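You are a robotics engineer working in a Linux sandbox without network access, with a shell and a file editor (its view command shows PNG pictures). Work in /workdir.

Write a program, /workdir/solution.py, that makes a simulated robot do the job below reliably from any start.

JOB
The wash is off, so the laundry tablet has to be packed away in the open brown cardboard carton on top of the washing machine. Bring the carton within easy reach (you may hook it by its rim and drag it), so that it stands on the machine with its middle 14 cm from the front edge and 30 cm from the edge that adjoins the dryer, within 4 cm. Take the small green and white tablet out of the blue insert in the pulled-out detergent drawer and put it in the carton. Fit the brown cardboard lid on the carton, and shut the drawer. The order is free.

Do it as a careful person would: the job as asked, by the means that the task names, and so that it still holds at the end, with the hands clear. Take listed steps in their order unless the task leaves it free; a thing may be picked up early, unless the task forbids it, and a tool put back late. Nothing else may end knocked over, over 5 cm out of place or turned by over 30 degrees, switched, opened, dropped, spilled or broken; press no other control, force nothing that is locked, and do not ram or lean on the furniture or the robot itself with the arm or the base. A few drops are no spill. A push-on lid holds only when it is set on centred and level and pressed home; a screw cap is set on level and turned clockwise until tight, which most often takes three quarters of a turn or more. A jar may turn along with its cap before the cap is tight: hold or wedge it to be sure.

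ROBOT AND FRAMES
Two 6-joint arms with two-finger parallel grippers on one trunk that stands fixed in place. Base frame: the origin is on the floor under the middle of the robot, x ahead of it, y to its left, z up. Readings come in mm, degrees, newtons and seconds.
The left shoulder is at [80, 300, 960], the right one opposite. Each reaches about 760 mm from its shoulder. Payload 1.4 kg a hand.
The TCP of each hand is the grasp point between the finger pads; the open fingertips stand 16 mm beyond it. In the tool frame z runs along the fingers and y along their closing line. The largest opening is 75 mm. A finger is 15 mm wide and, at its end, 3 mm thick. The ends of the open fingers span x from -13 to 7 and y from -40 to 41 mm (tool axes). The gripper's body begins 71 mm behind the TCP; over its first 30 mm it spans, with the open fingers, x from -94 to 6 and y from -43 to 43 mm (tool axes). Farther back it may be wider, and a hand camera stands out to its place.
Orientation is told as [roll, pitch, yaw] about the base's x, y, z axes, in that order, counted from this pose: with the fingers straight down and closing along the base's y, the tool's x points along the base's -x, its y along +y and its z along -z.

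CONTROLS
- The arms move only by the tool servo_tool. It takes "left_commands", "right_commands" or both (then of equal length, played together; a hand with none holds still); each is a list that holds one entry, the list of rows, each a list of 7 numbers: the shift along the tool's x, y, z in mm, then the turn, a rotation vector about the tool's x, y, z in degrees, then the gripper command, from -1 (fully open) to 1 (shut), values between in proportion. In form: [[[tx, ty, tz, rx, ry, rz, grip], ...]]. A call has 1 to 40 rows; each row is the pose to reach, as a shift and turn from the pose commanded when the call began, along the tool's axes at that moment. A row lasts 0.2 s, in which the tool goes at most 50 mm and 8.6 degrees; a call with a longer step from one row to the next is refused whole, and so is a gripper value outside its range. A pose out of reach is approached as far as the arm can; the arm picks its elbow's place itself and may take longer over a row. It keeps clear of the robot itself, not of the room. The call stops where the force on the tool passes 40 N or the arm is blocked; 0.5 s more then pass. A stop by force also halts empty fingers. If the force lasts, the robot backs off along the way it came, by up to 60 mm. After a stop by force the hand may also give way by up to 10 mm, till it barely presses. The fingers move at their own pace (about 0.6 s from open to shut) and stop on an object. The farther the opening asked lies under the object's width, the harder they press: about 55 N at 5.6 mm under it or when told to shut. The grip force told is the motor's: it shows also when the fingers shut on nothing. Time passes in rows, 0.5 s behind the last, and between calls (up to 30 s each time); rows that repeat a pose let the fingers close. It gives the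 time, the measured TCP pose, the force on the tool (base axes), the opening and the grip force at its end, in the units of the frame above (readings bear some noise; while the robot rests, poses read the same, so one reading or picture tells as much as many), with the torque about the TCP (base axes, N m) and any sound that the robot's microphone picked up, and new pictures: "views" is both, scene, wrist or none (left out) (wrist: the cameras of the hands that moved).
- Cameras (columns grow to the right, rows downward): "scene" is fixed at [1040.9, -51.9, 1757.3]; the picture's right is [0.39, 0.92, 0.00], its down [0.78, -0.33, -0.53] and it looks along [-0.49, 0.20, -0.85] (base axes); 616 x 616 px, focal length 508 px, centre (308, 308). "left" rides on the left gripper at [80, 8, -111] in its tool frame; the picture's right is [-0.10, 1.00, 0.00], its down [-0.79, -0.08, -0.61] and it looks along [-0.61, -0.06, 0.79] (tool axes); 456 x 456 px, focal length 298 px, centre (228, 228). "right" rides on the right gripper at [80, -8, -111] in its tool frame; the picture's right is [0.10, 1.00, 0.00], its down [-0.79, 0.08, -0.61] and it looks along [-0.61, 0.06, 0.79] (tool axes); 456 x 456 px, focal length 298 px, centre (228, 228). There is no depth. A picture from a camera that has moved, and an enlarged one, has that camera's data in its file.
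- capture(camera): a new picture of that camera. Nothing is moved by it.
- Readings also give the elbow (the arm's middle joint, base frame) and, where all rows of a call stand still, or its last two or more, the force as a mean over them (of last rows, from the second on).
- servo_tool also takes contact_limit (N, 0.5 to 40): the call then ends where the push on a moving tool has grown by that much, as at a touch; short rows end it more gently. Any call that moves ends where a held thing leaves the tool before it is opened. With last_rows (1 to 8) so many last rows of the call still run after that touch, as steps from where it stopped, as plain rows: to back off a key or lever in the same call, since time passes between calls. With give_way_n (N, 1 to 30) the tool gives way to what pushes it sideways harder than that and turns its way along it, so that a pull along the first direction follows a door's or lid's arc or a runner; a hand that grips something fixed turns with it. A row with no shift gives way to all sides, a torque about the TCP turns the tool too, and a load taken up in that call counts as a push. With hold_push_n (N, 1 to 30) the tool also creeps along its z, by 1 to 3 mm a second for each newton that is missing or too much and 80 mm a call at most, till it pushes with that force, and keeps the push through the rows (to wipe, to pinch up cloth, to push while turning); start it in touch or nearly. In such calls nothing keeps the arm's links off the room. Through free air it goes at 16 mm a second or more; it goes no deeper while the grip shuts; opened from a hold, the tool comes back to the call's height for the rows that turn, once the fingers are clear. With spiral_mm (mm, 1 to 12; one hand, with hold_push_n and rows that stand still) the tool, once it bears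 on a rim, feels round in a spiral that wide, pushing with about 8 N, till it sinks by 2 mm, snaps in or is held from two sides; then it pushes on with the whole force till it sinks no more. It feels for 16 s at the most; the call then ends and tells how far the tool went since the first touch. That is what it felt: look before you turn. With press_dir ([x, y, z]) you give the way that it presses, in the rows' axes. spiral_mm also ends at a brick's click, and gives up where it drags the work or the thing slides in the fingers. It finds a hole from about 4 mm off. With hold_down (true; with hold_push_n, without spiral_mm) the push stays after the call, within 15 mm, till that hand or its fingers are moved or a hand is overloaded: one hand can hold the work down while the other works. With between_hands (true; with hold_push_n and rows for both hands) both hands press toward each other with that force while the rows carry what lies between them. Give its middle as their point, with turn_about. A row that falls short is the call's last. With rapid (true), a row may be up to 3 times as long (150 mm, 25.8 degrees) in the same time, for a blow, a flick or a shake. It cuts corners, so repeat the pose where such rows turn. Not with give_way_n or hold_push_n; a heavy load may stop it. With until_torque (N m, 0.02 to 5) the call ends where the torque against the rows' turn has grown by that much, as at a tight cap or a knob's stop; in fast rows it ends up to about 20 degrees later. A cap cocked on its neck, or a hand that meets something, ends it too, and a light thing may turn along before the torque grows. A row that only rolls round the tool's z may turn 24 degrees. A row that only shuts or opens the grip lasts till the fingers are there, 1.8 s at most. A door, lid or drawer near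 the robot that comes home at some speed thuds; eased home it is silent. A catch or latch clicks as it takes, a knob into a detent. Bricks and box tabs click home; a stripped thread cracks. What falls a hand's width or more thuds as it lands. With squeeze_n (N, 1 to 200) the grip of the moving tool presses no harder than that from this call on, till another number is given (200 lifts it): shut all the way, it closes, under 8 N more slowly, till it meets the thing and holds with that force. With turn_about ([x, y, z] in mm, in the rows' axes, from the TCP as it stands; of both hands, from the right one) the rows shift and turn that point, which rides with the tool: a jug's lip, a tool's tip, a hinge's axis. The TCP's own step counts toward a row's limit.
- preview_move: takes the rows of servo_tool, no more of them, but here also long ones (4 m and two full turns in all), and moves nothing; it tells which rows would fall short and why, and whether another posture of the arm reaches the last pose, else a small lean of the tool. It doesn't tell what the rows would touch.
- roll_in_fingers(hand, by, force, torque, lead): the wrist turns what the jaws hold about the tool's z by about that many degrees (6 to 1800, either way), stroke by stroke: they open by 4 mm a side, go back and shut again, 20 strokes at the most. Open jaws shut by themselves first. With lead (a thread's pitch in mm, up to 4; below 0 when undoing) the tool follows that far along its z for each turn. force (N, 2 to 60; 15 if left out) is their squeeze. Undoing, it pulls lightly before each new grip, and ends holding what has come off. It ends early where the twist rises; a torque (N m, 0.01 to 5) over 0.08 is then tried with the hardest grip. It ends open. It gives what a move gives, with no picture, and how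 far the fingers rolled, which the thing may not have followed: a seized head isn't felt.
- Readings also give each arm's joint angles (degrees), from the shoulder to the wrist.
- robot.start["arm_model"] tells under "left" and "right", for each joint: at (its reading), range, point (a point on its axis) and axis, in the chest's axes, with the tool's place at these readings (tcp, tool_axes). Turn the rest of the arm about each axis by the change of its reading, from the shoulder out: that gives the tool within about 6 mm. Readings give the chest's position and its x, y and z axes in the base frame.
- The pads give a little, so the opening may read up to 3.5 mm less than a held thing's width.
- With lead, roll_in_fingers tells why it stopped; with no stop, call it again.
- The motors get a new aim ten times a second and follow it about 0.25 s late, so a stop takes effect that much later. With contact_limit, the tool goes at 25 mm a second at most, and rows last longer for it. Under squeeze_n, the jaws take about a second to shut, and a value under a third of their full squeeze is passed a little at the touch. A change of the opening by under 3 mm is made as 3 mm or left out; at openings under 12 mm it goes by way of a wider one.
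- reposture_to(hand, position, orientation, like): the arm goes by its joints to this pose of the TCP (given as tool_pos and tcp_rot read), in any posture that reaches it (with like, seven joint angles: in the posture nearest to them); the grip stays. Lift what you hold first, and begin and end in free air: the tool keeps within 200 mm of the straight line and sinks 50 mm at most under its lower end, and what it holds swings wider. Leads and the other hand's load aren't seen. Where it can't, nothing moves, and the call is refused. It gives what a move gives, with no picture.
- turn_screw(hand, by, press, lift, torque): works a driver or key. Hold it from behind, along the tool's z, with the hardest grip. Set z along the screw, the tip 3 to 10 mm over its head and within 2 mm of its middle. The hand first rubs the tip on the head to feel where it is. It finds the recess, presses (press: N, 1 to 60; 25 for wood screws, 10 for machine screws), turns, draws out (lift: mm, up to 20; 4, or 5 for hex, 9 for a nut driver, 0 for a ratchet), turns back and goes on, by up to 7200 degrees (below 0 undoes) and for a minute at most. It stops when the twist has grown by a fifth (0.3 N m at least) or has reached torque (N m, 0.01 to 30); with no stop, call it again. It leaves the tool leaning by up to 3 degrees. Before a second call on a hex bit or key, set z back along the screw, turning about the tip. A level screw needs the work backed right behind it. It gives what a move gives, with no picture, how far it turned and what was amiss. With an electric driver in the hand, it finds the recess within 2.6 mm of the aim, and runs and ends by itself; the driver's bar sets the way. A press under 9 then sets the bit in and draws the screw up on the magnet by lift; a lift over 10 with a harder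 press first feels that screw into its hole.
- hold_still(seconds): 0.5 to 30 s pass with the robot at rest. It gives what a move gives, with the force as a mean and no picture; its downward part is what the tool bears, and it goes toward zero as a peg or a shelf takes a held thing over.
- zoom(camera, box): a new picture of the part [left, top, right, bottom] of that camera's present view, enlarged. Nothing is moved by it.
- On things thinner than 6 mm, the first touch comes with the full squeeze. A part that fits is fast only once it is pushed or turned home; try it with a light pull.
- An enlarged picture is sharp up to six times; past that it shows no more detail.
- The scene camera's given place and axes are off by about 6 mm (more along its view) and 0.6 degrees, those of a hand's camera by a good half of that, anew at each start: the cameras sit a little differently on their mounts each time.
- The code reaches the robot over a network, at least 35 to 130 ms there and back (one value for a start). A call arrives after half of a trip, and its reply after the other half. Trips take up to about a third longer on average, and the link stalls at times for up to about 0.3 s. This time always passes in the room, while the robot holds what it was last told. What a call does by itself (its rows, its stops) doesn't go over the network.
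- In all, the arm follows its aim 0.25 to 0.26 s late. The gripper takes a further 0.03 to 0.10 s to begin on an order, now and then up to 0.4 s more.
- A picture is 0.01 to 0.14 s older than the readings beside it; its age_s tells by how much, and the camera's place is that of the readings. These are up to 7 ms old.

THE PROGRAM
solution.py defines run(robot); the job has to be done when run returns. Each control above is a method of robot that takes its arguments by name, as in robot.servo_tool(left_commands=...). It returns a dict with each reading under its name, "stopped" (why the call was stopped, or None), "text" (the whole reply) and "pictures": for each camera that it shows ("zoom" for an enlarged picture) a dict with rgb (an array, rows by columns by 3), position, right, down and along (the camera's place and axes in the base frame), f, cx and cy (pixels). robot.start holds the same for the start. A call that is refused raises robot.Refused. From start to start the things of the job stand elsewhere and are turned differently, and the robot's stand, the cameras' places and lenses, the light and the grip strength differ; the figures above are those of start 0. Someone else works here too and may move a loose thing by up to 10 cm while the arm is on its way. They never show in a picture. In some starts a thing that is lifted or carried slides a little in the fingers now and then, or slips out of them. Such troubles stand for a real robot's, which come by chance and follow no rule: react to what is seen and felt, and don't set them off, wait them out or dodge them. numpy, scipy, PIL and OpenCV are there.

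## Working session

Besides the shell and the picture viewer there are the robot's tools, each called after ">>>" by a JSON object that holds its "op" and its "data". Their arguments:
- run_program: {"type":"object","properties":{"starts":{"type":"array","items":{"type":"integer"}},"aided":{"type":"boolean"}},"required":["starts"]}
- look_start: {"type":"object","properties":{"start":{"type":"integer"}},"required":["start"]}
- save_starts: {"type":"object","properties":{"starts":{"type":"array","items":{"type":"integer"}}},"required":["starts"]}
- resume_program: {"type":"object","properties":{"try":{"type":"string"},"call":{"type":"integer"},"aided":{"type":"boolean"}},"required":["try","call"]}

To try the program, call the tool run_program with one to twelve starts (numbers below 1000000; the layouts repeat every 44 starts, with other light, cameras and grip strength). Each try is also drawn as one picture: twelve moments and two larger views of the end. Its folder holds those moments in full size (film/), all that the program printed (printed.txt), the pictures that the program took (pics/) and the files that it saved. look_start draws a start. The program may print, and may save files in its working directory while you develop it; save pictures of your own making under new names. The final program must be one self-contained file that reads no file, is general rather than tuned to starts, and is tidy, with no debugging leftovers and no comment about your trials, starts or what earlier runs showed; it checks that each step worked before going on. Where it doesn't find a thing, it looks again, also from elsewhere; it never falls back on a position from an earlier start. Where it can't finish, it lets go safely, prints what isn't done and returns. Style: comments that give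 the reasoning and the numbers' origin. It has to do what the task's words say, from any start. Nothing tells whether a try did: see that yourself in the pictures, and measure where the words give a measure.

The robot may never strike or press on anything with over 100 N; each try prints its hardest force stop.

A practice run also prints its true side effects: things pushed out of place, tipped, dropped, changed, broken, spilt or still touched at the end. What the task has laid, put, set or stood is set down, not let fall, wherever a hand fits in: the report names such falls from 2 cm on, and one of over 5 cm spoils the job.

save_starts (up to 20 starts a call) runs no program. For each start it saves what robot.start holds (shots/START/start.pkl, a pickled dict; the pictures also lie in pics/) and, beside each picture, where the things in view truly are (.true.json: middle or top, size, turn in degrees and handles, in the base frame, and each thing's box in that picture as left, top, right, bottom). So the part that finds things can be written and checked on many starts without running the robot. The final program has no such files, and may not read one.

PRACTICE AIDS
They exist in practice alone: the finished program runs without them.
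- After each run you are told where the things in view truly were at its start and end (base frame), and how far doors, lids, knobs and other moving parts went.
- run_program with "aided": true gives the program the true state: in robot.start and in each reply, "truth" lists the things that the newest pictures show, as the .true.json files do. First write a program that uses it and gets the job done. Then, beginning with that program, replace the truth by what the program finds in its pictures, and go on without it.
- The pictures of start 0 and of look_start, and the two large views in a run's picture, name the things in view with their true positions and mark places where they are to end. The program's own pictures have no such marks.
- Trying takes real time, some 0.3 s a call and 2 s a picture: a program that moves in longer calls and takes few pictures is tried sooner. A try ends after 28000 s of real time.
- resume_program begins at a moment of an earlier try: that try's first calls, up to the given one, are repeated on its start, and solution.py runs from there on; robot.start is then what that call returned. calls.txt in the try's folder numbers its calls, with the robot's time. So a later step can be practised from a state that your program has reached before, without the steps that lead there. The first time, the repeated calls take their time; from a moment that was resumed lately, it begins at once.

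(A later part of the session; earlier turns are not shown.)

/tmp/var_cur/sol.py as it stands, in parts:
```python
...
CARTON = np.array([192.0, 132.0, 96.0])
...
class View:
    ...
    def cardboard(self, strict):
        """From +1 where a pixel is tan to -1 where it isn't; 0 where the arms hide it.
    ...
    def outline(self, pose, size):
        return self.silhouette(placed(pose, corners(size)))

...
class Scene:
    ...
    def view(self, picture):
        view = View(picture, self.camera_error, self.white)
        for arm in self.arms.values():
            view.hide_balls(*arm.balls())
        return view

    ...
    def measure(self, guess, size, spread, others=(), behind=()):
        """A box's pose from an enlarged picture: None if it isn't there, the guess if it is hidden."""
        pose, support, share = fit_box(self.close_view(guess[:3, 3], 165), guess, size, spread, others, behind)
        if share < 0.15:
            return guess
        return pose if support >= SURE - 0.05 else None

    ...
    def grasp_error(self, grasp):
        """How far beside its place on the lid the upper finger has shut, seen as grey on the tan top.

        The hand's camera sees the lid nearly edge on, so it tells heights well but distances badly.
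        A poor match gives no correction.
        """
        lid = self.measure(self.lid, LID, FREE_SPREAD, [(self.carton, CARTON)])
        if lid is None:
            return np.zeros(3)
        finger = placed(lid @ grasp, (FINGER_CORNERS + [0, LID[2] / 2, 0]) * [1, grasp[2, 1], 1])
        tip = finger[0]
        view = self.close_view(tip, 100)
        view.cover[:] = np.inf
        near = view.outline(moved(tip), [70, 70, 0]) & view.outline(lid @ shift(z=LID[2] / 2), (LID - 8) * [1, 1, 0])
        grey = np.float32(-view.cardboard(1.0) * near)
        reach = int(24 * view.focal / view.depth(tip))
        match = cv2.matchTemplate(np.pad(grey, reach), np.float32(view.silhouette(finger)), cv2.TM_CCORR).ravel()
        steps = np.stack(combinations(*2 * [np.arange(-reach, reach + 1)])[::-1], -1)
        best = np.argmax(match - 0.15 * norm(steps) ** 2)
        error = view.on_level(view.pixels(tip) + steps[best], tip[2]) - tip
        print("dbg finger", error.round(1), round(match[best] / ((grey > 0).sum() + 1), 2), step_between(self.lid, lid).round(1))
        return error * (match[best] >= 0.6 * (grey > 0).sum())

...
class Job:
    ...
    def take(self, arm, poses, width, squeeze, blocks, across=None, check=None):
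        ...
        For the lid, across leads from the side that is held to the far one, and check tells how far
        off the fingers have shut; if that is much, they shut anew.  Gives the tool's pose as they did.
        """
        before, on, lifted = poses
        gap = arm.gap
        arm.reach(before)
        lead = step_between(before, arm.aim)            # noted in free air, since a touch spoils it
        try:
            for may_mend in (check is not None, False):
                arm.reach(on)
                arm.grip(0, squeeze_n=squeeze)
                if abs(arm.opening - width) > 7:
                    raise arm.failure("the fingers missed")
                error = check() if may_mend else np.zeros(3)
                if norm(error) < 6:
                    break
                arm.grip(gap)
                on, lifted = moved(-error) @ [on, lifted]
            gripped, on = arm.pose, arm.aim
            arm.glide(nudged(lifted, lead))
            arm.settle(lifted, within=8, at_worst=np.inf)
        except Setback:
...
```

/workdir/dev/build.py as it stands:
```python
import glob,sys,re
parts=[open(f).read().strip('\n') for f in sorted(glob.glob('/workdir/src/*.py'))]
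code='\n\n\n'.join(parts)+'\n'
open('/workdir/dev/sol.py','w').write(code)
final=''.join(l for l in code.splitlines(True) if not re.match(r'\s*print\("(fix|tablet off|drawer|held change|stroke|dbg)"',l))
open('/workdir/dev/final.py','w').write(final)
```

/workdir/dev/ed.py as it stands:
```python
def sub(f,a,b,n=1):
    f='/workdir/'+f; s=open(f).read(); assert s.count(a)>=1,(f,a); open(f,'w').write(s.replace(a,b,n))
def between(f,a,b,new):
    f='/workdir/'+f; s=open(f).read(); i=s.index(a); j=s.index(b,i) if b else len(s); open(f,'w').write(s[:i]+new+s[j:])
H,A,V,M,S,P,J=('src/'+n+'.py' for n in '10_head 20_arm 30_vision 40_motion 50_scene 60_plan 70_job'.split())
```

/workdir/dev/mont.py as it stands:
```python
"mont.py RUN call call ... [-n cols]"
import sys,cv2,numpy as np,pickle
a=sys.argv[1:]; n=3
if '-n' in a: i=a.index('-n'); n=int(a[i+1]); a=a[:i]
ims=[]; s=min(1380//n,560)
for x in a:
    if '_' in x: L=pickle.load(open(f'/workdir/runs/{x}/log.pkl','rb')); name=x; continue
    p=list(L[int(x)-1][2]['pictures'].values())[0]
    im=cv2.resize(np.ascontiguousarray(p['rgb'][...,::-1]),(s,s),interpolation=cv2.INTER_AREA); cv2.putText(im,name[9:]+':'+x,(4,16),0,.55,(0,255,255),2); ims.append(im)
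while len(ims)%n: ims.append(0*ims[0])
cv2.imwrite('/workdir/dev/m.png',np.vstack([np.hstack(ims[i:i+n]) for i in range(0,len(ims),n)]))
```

>>> {"op": "run_program", "data": {"starts": [205,206,207,210,214,215,216,217], "aided": true}}

```text
start 205: the program ran to its end; ended at 320 s after 227 calls; force stops 0; side effects: none; picture: runs/040_start205/film.png
truly, at the start (base frame, mm): keepsake box middle [316.0, 824.0, 898.0], turned -67.0 degrees; washing machine top top [375.0, 672.0, 850.0], turned -45.0 degrees; laundry tablet middle [468.0, 315.0, 754.0], turned -45.0 degrees; keepsake box lid middle [183.0, 644.0, 862.0], turned 148.0 degrees; washing machine detergent drawer middle [486.0, 297.0, 763.0], slid to 170.0 (shut 0.0, open 170.0); detergent insert middle [468.0, 315.0, 766.0], turned 45.0 degrees; washing machine programme dial middle [540.0, 496.0, 779.0], turned to 0.0 degrees (shut 0.0, open 300.0); washing machine start key middle [672.0, 640.0, 775.0], slid to -0.0 (shut 0.0, open 2.0); washing machine door middle [549.0, 494.0, 510.0], turned to 0.0 degrees (shut 0.0, open 125.0)
truly, at the end (base frame, mm): keepsake box middle [427.0, 615.0, 898.0], turned 20.0 degrees; keepsake box lid middle [428.0, 616.0, 936.0], turned -160.0 degrees; washing machine detergent drawer middle [366.0, 418.0, 763.0], slid to -0.0 (shut 0.0, open 170.0)
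truly, parts that move: washing machine detergent drawer slides from 0 (shut) to 170 (open) mm: 170 at the start, -0 to 170 on the way, -0 at the end; washing machine programme dial turns from 0 (shut) to 300 (open) degrees: 0 at the start, 0 to 0 on the way, 0 at the end; washing machine start key slides from 0 (shut) to 2 (open) mm: -0 at the start, -0 to -0 on the way, -0 at the end; washing machine door turns from 0 (shut) to 125 (open) degrees: 0 at the start, 0 to 0 on the way, 0 at the end; washing machine power key slides from 0 (shut) to 2 (open) mm: -0 at the start, -0 to -0 on the way, -0 at the end
pack12 pack39 shut68 slide105 <the lid has been moved> slide113 drag132 drag151 put170 nudge199 press214 end227 <Done.>

start 206: the program ran to its end; ended at 314 s after 234 calls; force stops 0; side effects: none; picture: runs/040_start206/film.png
truly, at the start (base frame, mm): keepsake box middle [748.0, 348.0, 898.0], turned -136.0 degrees; washing machine top top [590.0, 260.0, 850.0], turned -90.0 degrees; laundry tablet middle [404.0, -58.0, 754.0], turned -90.0 degrees; keepsake box lid middle [405.0, 319.0, 862.0], turned 146.0 degrees; washing machine detergent drawer middle [404.0, -83.0, 763.0], slid to 170.0 (shut 0.0, open 170.0); detergent insert middle [404.0, -58.0, 766.0], turned 0.0 degrees; washing machine programme dial middle [582.0, 19.0, 779.0], turned to 0.0 degrees (shut 0.0, open 300.0)
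truly, at the end (base frame, mm): keepsake box middle [582.0, 185.0, 898.0], turned 150.0 degrees; washing machine top top [590.0, 260.0, 850.0], turned -90.0 degrees; keepsake box lid middle [582.0, 184.0, 936.0], turned 149.0 degrees; washing machine detergent drawer middle [404.0, 87.0, 763.0], slid to -0.0 (shut 0.0, open 170.0)
truly, parts that move: washing machine detergent drawer slides from 0 (shut) to 170 (open) mm: 170 at the start, -0 to 170 on the way, -0 at the end; washing machine programme dial turns from 0 (shut) to 300 (open) degrees: 0 at the start, 0 to 0 on the way, 0 at the end; washing machine start key slides from 0 (shut) to 2 (open) mm: -0 at the start, -0 to -0 on the way, -0 at the end; washing machine power key slides from 0 (shut) to 2 (open) mm: -0 at the start, -0 to -0 on the way, -0 at the end; washing machine door turns from 0 (shut) to 125 (open) degrees: 0 at the start, 0 to 0 on the way, 0 at the end
drag12 pack33 shut63 drag101 slide122 drag140 put163 nudge203 press220 end234 <Done.>

start 207: the program ran to its end; ended at 251 s after 191 calls; force stops 0; side effects: none; picture: runs/040_start207/film.png
truly, at the start (base frame, mm): keepsake box middle [671.0, 347.0, 898.0], turned -3.0 degrees; washing machine top top [640.0, 310.0, 850.0], turned -90.0 degrees; laundry tablet middle [454.0, -8.0, 754.0], turned -90.0 degrees; keepsake box lid middle [435.0, 365.0, 862.0], turned -162.0 degrees; washing machine detergent drawer middle [454.0, -33.0, 763.0], slid to 170.0 (shut 0.0, open 170.0); detergent insert middle [454.0, -8.0, 766.0], turned 0.0 degrees; washing machine programme dial middle [632.0, 69.0, 779.0], turned to 0.0 degrees (shut 0.0, open 300.0)
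truly, at the end (base frame, mm): keepsake box middle [632.0, 241.0, 898.0], turned -2.0 degrees; washing machine top top [640.0, 310.0, 850.0], turned -90.0 degrees; keepsake box lid middle [632.0, 242.0, 936.0], turned 178.0 degrees; washing machine detergent drawer middle [454.0, 137.0, 763.0], slid to -0.0 (shut 0.0, open 170.0)
truly, parts that move: washing machine detergent drawer slides from 0 (shut) to 170 (open) mm: 170 at the start, -0 to 170 on the way, -0 at the end; washing machine programme dial turns from 0 (shut) to 300 (open) degrees: 0 at the start, 0 to 0 on the way, 0 at the end; washing machine door turns from 0 (shut) to 125 (open) degrees: 0 at the start, 0 to 0 on the way, 0 at the end; washing machine start key slides from 0 (shut) to 2 (open) mm: -0 at the start, -0 to -0 on the way, -0 at the end; washing machine power key slides from 0 (shut) to 2 (open) mm: -0 at the start, -0 to -0 on the way, -0 at the end
pack12 shut42 slide75 drag92 put116 nudge160 press177 end191 <Done.>

start 210: the program ran to its end; ended at 280 s after 196 calls; force stops 0; side effects: none; picture: runs/040_start210/film.png
truly, at the start (base frame, mm): keepsake box middle [661.0, 484.0, 898.0], turned 152.0 degrees; washing machine top top [590.0, 360.0, 850.0], turned -90.0 degrees; laundry tablet middle [404.0, 42.0, 754.0], turned -90.0 degrees; keepsake box lid middle [376.0, 467.0, 862.0], turned 175.0 degrees; washing machine detergent drawer middle [404.0, 17.0, 763.0], slid to 170.0 (shut 0.0, open 170.0); washing machine programme dial middle [582.0, 119.0, 779.0], turned to 0.0 degrees (shut 0.0, open 300.0); detergent insert middle [404.0, 42.0, 766.0], turned 0.0 degrees; laundry soap bar middle [751.0, 260.0, 864.0], turned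 -90.0 degrees
truly, at the end (base frame, mm): keepsake box middle [592.0, 273.0, 898.0], turned 122.0 degrees; keepsake box lid middle [593.0, 273.0, 936.0], turned 122.0 degrees; washing machine detergent drawer middle [404.0, 186.0, 763.0], slid to 0.4 (shut 0.0, open 170.0)
truly, parts that move: washing machine detergent drawer slides from 0 (shut) to 170 (open) mm: 170 at the start, -0 to 170 on the way, 0.4 at the end; washing machine programme dial turns from 0 (shut) to 300 (open) degrees: 0 at the start, 0 to 0 on the way, 0 at the end; washing machine power key slides from 0 (shut) to 2 (open) mm: -0 at the start, -0 to -0 on the way, -0 at the end; washing machine door turns from 0 (shut) to 125 (open) degrees: 0 at the start, 0 to 0 on the way, 0 at the end
drag12 pack33 shut57 slide87 put105 nudge148 nudge165 press181 end196 <Done.>

start 214: the program ran to its end; ended at 304 s after 227 calls; force stops 0; side effects: none; picture: runs/040_start214/film.png
truly, at the start (base frame, mm): keepsake box middle [766.0, 364.0, 898.0], turned 11.0 degrees; washing machine top top [640.0, 210.0, 850.0], turned -90.0 degrees; laundry tablet middle [454.0, -108.0, 754.0], turned -90.0 degrees; keepsake box lid middle [460.0, 246.0, 862.0], turned -6.0 degrees; washing machine detergent drawer middle [454.0, -133.0, 763.0], slid to 170.0 (shut 0.0, open 170.0); detergent insert middle [454.0, -108.0, 766.0], turned 0.0 degrees; washing machine programme dial middle [632.0, -31.0, 779.0], turned to 0.0 degrees (shut 0.0, open 300.0)
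truly, at the end (base frame, mm): keepsake box middle [625.0, 139.0, 898.0], turned -69.0 degrees; keepsake box lid middle [625.0, 141.0, 936.0], turned -69.0 degrees; washing machine detergent drawer middle [454.0, 37.0, 763.0], slid to -0.0 (shut 0.0, open 170.0)
truly, parts that move: washing machine detergent drawer slides from 0 (shut) to 170 (open) mm: 170 at the start, -0 to 170 on the way, -0 at the end; washing machine programme dial turns from 0 (shut) to 300 (open) degrees: 0 at the start, 0 to 0 on the way, 0 at the end; washing machine door turns from 0 (shut) to 125 (open) degrees: 0 at the start, 0 to 0 on the way, 0 at the end; washing machine start key slides from 0 (shut) to 2 (open) mm: -0 at the start, -0 to -0 on the way, -0 at the end; washing machine power key slides from 0 (shut) to 2 (open) mm: -0 at the start, -0 to -0 on the way, -0 at the end
drag12 drag40 pack66 shut101 slide126 drag144 put163 nudge196 press212 end227 <Done.>

start 215: the program ran to its end; ended at 237 s after 165 calls; force stops 0; side effects: none; picture: runs/040_start215/film.png
truly, at the start (base frame, mm): keepsake box middle [656.0, 290.0, 898.0], turned -145.0 degrees; washing machine top top [640.0, 260.0, 850.0], turned -90.0 degrees; laundry tablet middle [454.0, -58.0, 754.0], turned -90.0 degrees; keepsake box lid middle [443.0, 269.0, 862.0], turned -96.0 degrees; washing machine detergent drawer middle [454.0, -83.0, 763.0], slid to 170.0 (shut 0.0, open 170.0); detergent insert middle [454.0, -58.0, 766.0], turned 0.0 degrees; washing machine programme dial middle [632.0, 19.0, 779.0], turned to 0.0 degrees (shut 0.0, open 300.0)
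truly, at the end (base frame, mm): keepsake box middle [636.0, 188.0, 898.0], turned -97.0 degrees; keepsake box lid middle [637.0, 189.0, 936.0], turned -97.0 degrees; washing machine detergent drawer middle [454.0, 87.0, 763.0], slid to -0.0 (shut 0.0, open 170.0)
truly, parts that move: washing machine detergent drawer slides from 0 (shut) to 170 (open) mm: 170 at the start, -0 to 170 on the way, -0 at the end; washing machine programme dial turns from 0 (shut) to 300 (open) degrees: 0 at the start, 0 to 0 on the way, 0 at the end; washing machine door turns from 0 (shut) to 125 (open) degrees: 0 at the start, 0 to 0 on the way, 0 at the end; washing machine start key slides from 0 (shut) to 2 (open) mm: -0 at the start, -0 to -0 on the way, -0 at the end; washing machine power key slides from 0 (shut) to 2 (open) mm: -0 at the start, -0 to -0 on the way, -0 at the end
pack12 shut40 slide63 drag81 put100 nudge135 press152 end165 <Done.>

start 216: the program ran to its end; ended at 280 s after 198 calls; force stops 0; side effects: none; picture: runs/040_start216/film.png
truly, at the start (base frame, mm): keepsake box middle [758.0, 370.0, 898.0], turned 42.0 degrees; washing machine top top [690.0, 260.0, 850.0], turned -90.0 degrees; laundry tablet middle [504.0, -58.0, 754.0], turned -90.0 degrees; keepsake box lid middle [483.0, 342.0, 862.0], turned -78.0 degrees; washing machine detergent drawer middle [504.0, -83.0, 763.0], slid to 170.0 (shut 0.0, open 170.0); detergent insert middle [504.0, -58.0, 766.0], turned 0.0 degrees; washing machine programme dial middle [682.0, 19.0, 779.0], turned to 0.0 degrees (shut 0.0, open 300.0)
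truly, at the end (base frame, mm): keepsake box middle [679.0, 199.0, 898.0], turned 86.0 degrees; keepsake box lid middle [679.0, 199.0, 936.0], turned -95.0 degrees; washing machine detergent drawer middle [504.0, 87.0, 763.0], slid to -0.0 (shut 0.0, open 170.0)
truly, parts that move: washing machine detergent drawer slides from 0 (shut) to 170 (open) mm: 170 at the start, -0 to 170 on the way, -0 at the end; washing machine programme dial turns from 0 (shut) to 300 (open) degrees: 0 at the start, 0 to 0 on the way, 0 at the end; washing machine start key slides from 0 (shut) to 2 (open) mm: -0 at the start, -0 to -0 on the way, -0 at the end; washing machine power key slides from 0 (shut) to 2 (open) mm: -0 at the start, -0 to -0 on the way, -0 at the end; washing machine door turns from 0 (shut) to 125 (open) degrees: 0 at the start, 0 to 0 on the way, 0 at the end
drag12 pack32 shut60 slide86 drag104 put126 nudge169 press184 end198 <Done.>

start 217: the program ran to its end; ended at 262 s after 189 calls; force stops 0; side effects: none; picture: runs/040_start217/film.png
truly, at the start (base frame, mm): keepsake box middle [734.0, 314.0, 898.0], turned -97.0 degrees; washing machine top top [690.0, 210.0, 850.0], turned -90.0 degrees; laundry tablet middle [504.0, -108.0, 754.0], turned -90.0 degrees; keepsake box lid middle [523.0, 265.0, 862.0], turned -98.0 degrees; washing machine detergent drawer middle [504.0, -133.0, 763.0], slid to 170.0 (shut 0.0, open 170.0); detergent insert middle [504.0, -108.0, 766.0], turned 0.0 degrees; washing machine programme dial middle [682.0, -31.0, 779.0], turned to 0.0 degrees (shut 0.0, open 300.0)
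truly, at the end (base frame, mm): keepsake box middle [673.0, 148.0, 898.0], turned -158.0 degrees; washing machine top top [690.0, 210.0, 850.0], turned -90.0 degrees; keepsake box lid middle [673.0, 150.0, 936.0], turned -158.0 degrees; washing machine detergent drawer middle [504.0, 37.0, 763.0], slid to -0.0 (shut 0.0, open 170.0)
truly, parts that move: washing machine detergent drawer slides from 0 (shut) to 170 (open) mm: 170 at the start, 0 to 170 on the way, -0 at the end; washing machine programme dial turns from 0 (shut) to 300 (open) degrees: 0 at the start, 0 to 0 on the way, 0 at the end; washing machine start key slides from 0 (shut) to 2 (open) mm: -0 at the start, -0 to -0 on the way, -0 at the end; washing machine power key slides from 0 (shut) to 2 (open) mm: -0 at the start, -0 to -0 on the way, -0 at the end; washing machine door turns from 0 (shut) to 125 (open) degrees: 0 at the start, 0 to 0 on the way, 0 at the end
drag12 pack30 shut57 slide82 drag101 put123 nudge160 press174 end189 <Done.>
```

```bash
cd /workdir/dev; python3 judge.py 040; grep -h "dbg\|held change" ../runs/040_*/notes.txt; OMP_NUM_THREADS=1 python3 t33.py '040_*'; cat judge.py
```

```text
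040_start205 off [4. 3.] lid [ 1.  1. 38.] lean 0 meet 0 thud 0
040_start206 off [-1.  5.] lid [ 0. -1. 38.] lean 0 meet 0 thud 0
040_start207 off [-1. 11.] lid [ 0.  1. 38.] lean 0 meet 0 thud 0
040_start210 off [ 9. -7.] lid [ 1.  0. 38.] lean 0 meet 0 thud 0
040_start214 off [-8.  9.] lid [ 0.  2. 38.] lean 0 meet 0 thud 1
040_start215 off [3. 8.] lid [ 1.  1. 38.] lean 0 meet 0 thud 1
040_start216 off [-4. 19.] lid [ 0.  0. 38.] lean 0 meet 0 thud 1
040_start217 off [-10.  18.] lid [ 0.  2. 38.] lean 0 meet 0 thud 1
dbg finger [  4.6 -11.3  -0. ] -0.42 [-0.7  0.1 -0.6  1.1  1.8 -0.5]
held change [ 14.4 -13.2   2.8  -1.8   0.3   0.1]
dbg rise 0.2
dbg finger [15.1  4.9 -0. ] 0.95 [ 2.4  3.4  2.5 -1.4  0.9 -0.9]
held change [ 5.9 -1.9 -2.3 -0.2  1.1 -0.1]
dbg rise 1.6
dbg finger [-4.6  4.5  0. ] 0.92 [-0.5  4.4  1.6 -4.  -0.8 -0.5]
held change [ 0.8 -1.9  7.9  0.9  0.8  0.4]
dbg rise 0.8
dbg finger [-0.6  6.   0. ] 0.89 [-1.7  1.9  4.4 -2.5 -4.1 -0.1]
held change [ 2.4  7.  11.7 -3.1 -2.1  0.7]
dbg rise 3.3
dbg finger [-4.5  0.1  0. ] 0.9 [-0.6  0.6  0.4  0.1 -1.6 -0.1]
held change [-7.4 -8.7 -1.4  3.1  0.7  0.9]
dbg rise -1.0
dbg finger [-5.1  0.3  0. ] 0.89 [ 0.6  0.7  1.  -1.1 -0.   0.1]
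held change [2.7 0.1 2.5 0.6 0.8 0.3]
dbg rise 0.8
dbg finger [0.9 8.5 0. ] 0.88 [-0.6  3.9  6.1 -6.1 -1.2  0.9]
held change [-0.3  0.8 -0.1  0.   0.9  0.2]
dbg rise -3.7
dbg finger [-0.4  3.3  0. ] 0.85 [-0.3  4.2 -1.7  0.6  2.7 -0. ]
held change [ 7.6 -0.6 14.1 -3.7 -1.7  0.2]
dbg rise -3.5
40:205 174 s0.95 bite nan ideal [nan nan] fix [-3. -9.  1.] err fwd nan lat nan
40:206 168 s0.98 bite 17 ideal [-1. 10.] fix [0. 8. 7.] err fwd -1 lat -2
40:207 121 s1.00 bite 17 ideal [-4.  9.] fix [-6.  7. 12.] err fwd -2 lat 2
40:210 110 s0.97 bite 17 ideal [-11.  11.] fix [-12.  11.  23.] err fwd 1 lat 1
40:214 168 s0.94 bite 16 ideal [14.  1.] fix [ 10.  -3. -17.] err fwd -4 lat 4
40:215 105 s0.85 bite 15 ideal [3. 5.] fix [-3.  3.  2.] err fwd -4 lat 5
40:216 131 s0.99 bite 16 ideal [-14.  10.] fix [-14.   6.  22.] err fwd -3 lat -2
40:217 128 s1.00 bite 16 ideal [-6. 17.] fix [-4. 11. 23.] err fwd -5 lat -3
"distance of the carton from its goal, from a run's traces"
import sys,glob,re,numpy as np
from rl import Run
for d in sorted(glob.glob('/workdir/runs/'+sys.argv[1]+'_*')):
    r=Run(d.split('/')[-1]); T0=r.truth(4); T=r.truth(10**6)
    t=T0['laundry tablet']; a=np.radians(t['yaw']+90); R=np.array([[np.cos(a),-np.sin(a)],[np.sin(a),np.cos(a)]])
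    c,l=T['keepsake box'],T['keepsake box lid']
    print(d.split('/')[-1],'off',(R.T@(np.array(c['centre'][:2])-t['centre'][:2])-[179,238]).round(),'lid',np.subtract(l['centre'],c['centre']),'lean',sum('leant' in x for x in r.lines),'meet',sum('would meet' in x for x in r.lines),'thud',sum('thud' in x for x in r.lines))
```

```bash
cd /workdir/dev; sed -n '/^171 /,/^199 /p' ../runs/040_start205/trace.txt | cut -c1-230; python3 mont.py 040_start205 $(grep -E "grasp_error|put_lid_on.*(measure_held|hand_view)" ../runs/040_start205/trace.txt | cut -d' ' -f1) -n 3
```

```text
171 put_lid_on.approach.grip.play l x1 t242.1 [268.2, 376.4, 1230.1] [-0.2, -59.6, 20.4] F[-1.2, 1.4, -1.3] gap 61.9 0.0  
172 put_lid_on.approach.travel.play l x18 t246.2 [376.0, 259.4, 926.9] [77.7, -0.7, -62.5] F[0.4, 0.0, 1.8] gap 61.9 0.0  
173 put_lid_on.approach.stands_still.measure.close_view 
174 put_lid_on.approach.hand_view 
# fix lid 0.97 [-3. -9.  1.]
175 put_lid_on.reach.glide.play l x2 t247.5 [369.3, 251.8, 924.9] [78.0, 0.3, -62.6] F[-1.4, 2.1, 1.0] gap 61.9 0.1  
176 put_lid_on.reach.settle.glide.play l x1 t248.2 [370.1, 250.8, 925.9] [78.0, 0.4, -62.6] F[0.4, 0.1, -3.3] gap 61.9 0.1  
177 put_lid_on.take.reach.glide.play l x7 t250.2 [374.7, 251.0, 878.0] [78.4, 0.0, -62.1] F[-2.9, 0.1, 4.8] gap 61.9 0.0  
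178 put_lid_on.take.reach.settle.glide.play l x1 t250.9 [375.2, 252.2, 876.0] [78.1, 0.2, -62.0] F[-1.7, 1.9, 3.1] gap 61.9 0.2  
179 put_lid_on.take.reach.glide.play l x7 t252.9 [406.6, 288.9, 866.4] [78.0, -0.4, -62.5] F[-0.6, -0.5, 3.4] gap 61.9 0.2  
180 put_lid_on.take.grip.play l x1 t255.5 [406.8, 288.9, 866.0] [77.9, -0.1, -62.5] F[-1.6, -0.3, 2.1] gap 26.5 20.1   lid ([371.0, 400.0, 863.0], 147.0, 2)
181 put_lid_on.take.<lambda>.grasp_error.measure.close_view 
182 put_lid_on.take.<lambda>.grasp_error.close_view 
# dbg finger [  4.6 -11.3  -0. ] -0.42 [-0.7  0.1 -0.6  1.1  1.8 -0.5]
183 put_lid_on.take.glide.play l x9 t258.6 [405.9, 288.5, 944.8] [77.5, 0.3, -62.6] F[0.2, 1.7, -3.1] gap 25.2 20.6   lid ([378.0, 405.0, 927.0], 143.0, 9)
184 put_lid_on.measure_held.close_view 
185 put_lid_on.hold_lid_over_carton.travel.play l x17 t262.8 [527.4, 526.6, 1028.0] [94.1, -1.1, -8.8] F[-2.5, -0.1, -0.4] gap 25.2 20.2   lid ([425.0, 560.0, 1011.0], -165.0, 10)
186 put_lid_on.hold_lid_over_carton.reach.glide.play l x2 t263.8 [527.6, 527.1, 1017.0] [93.8, -0.7, -8.6] F[3.2, 0.1, 0.0] gap 25.2 20.4   lid ([425.0, 560.0, 1001.0], -165.0, 9)
187 put_lid_on.hold_lid_over_carton.reach.settle.glide.play l x1 t264.6 [527.5, 527.9, 1011.2] [94.2, -0.8, -8.5] F[-1.2, -0.4, 1.3] gap 25.2 20.2   lid ([425.0, 560.0, 995.0], -165.0, 10)
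188 put_lid_on.hold_lid_over_carton.measure_held.close_view 
# held change [ 14.4 -13.2   2.8  -1.8   0.3   0.1]
189 put_lid_on.hold_lid_over_carton.measure.close_view 
190 put_lid_on.lay_lid.reach.glide.play l x4 t266.2 [510.9, 540.0, 992.6] [95.4, -1.2, -8.0] F[3.6, -0.3, 1.3] gap 25.2 20.5   lid ([409.0, 571.0, 975.0], -165.0, 11)
191 put_lid_on.lay_lid.glide.play l x7 t268.2 [512.2, 541.3, 962.7] [95.8, 1.8, -8.4] F[-4.7, -0.1, 4.2] gap 25.2 20.0   lid ([410.0, 573.0, 955.0], -165.0, 9)
# dbg rise 0.2
192 put_lid_on.lay_lid.reach.glide.play l x2 t269.1 [512.4, 541.6, 963.0] [97.3, 1.1, -8.3] F[-4.0, 0.0, 3.5] gap 24.8 19.6   lid ([411.0, 573.0, 955.0], -165.0, 10)
193 put_lid_on.lay_lid.reach.glide.play l x3 t270.3 [531.5, 546.0, 967.2] [98.2, -0.6, -8.1] F[-6.0, 0.1, 2.7] gap 24.8 19.3   lid ([429.0, 573.0, 957.0], -163.0, 11)
194 put_lid_on.lay_lid.glide.play l x8 t272.6 [547.3, 550.8, 942.3] [95.5, 5.4, -8.7] F[1.1, -0.5, 0.2] gap 24.5 17.9   carton ([430.0, 608.0, 898.0], 19.0, 0) tablet ([406.0, 610.0, 862.0], 3.0, 0) lid ([443.0, 573.0, 948.0], -16
195 put_lid_on.grip.play l x1 t273.7 [548.2, 551.8, 939.9] [95.1, 5.8, -8.8] F[0.0, -0.9, 1.6] gap 75.1 0.0   lid ([443.0, 573.0, 943.0], -161.0, 13)
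196 put_lid_on.glide.play l x7 t275.7 [561.9, 506.5, 929.3] [94.7, 6.8, -9.3] F[-4.2, 0.9, 2.4] gap 75.1 0.0  
197 stand_back.travel.play l x34 t283.1 [268.2, 376.0, 1232.8] [0.2, -59.8, 19.8] F[0.5, 0.0, -0.8] gap 75.1 0.2  
198 survey.wide_view 
199 survey.<genexpr>.find_covered.measure_covered.close_view 
```

View /workdir/dev/m.png

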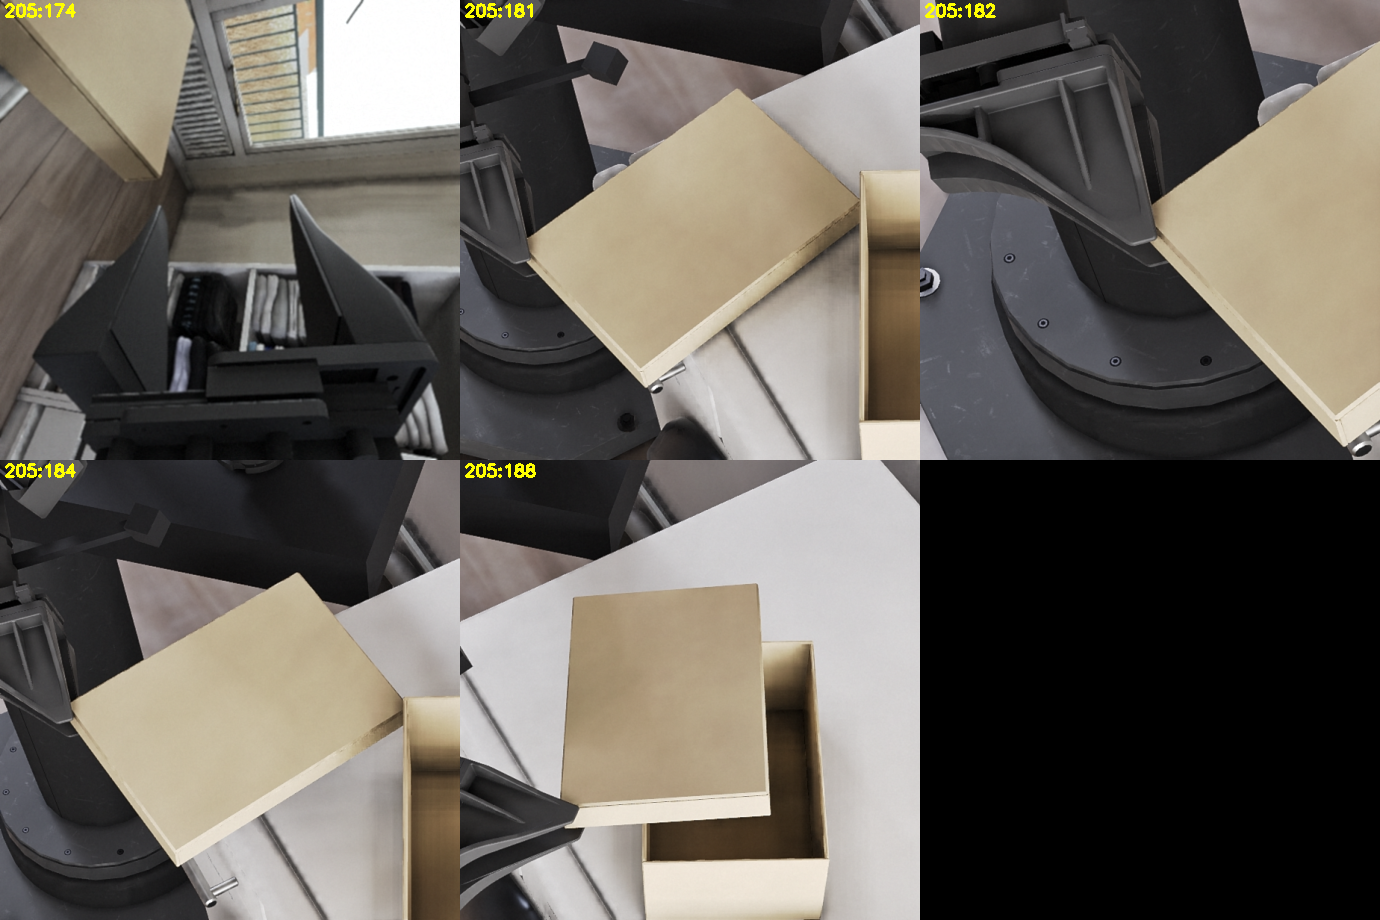

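```bash
cd /workdir/dev; cat > e1.py <<'EOF'
from ed import *
sub(S,'grey = np.float32(-view.cardboard(1.0) * near)','grey = np.float32(-view.cardboard(1.0) * (near & ~view.outline(self.carton, CARTON)))')
sub(S,'return error * (match[best] >= 0.6 * (grey > 0).sum())','return error * (match[best] > 0.6 * (grey > 0).sum() - 30)')
sub(S,'''        A poor match gives no correction.
        """
        lid = self.measure(''','''        Where no grey shows, the finger is at least as far off as the edge.  A poor match gives nothing.
        """
        lid = self.measure(''')
sub(J,'''for may_mend in (check is not None, False):''','''for mendings_left in (2, 1, 0):''')
sub(J,'error = check() if may_mend else np.zeros(3)','error = check() if check and mendings_left else np.zeros(3)')
EOF
python3 e1.py; python3 build.py
```

```text
(no output)
```

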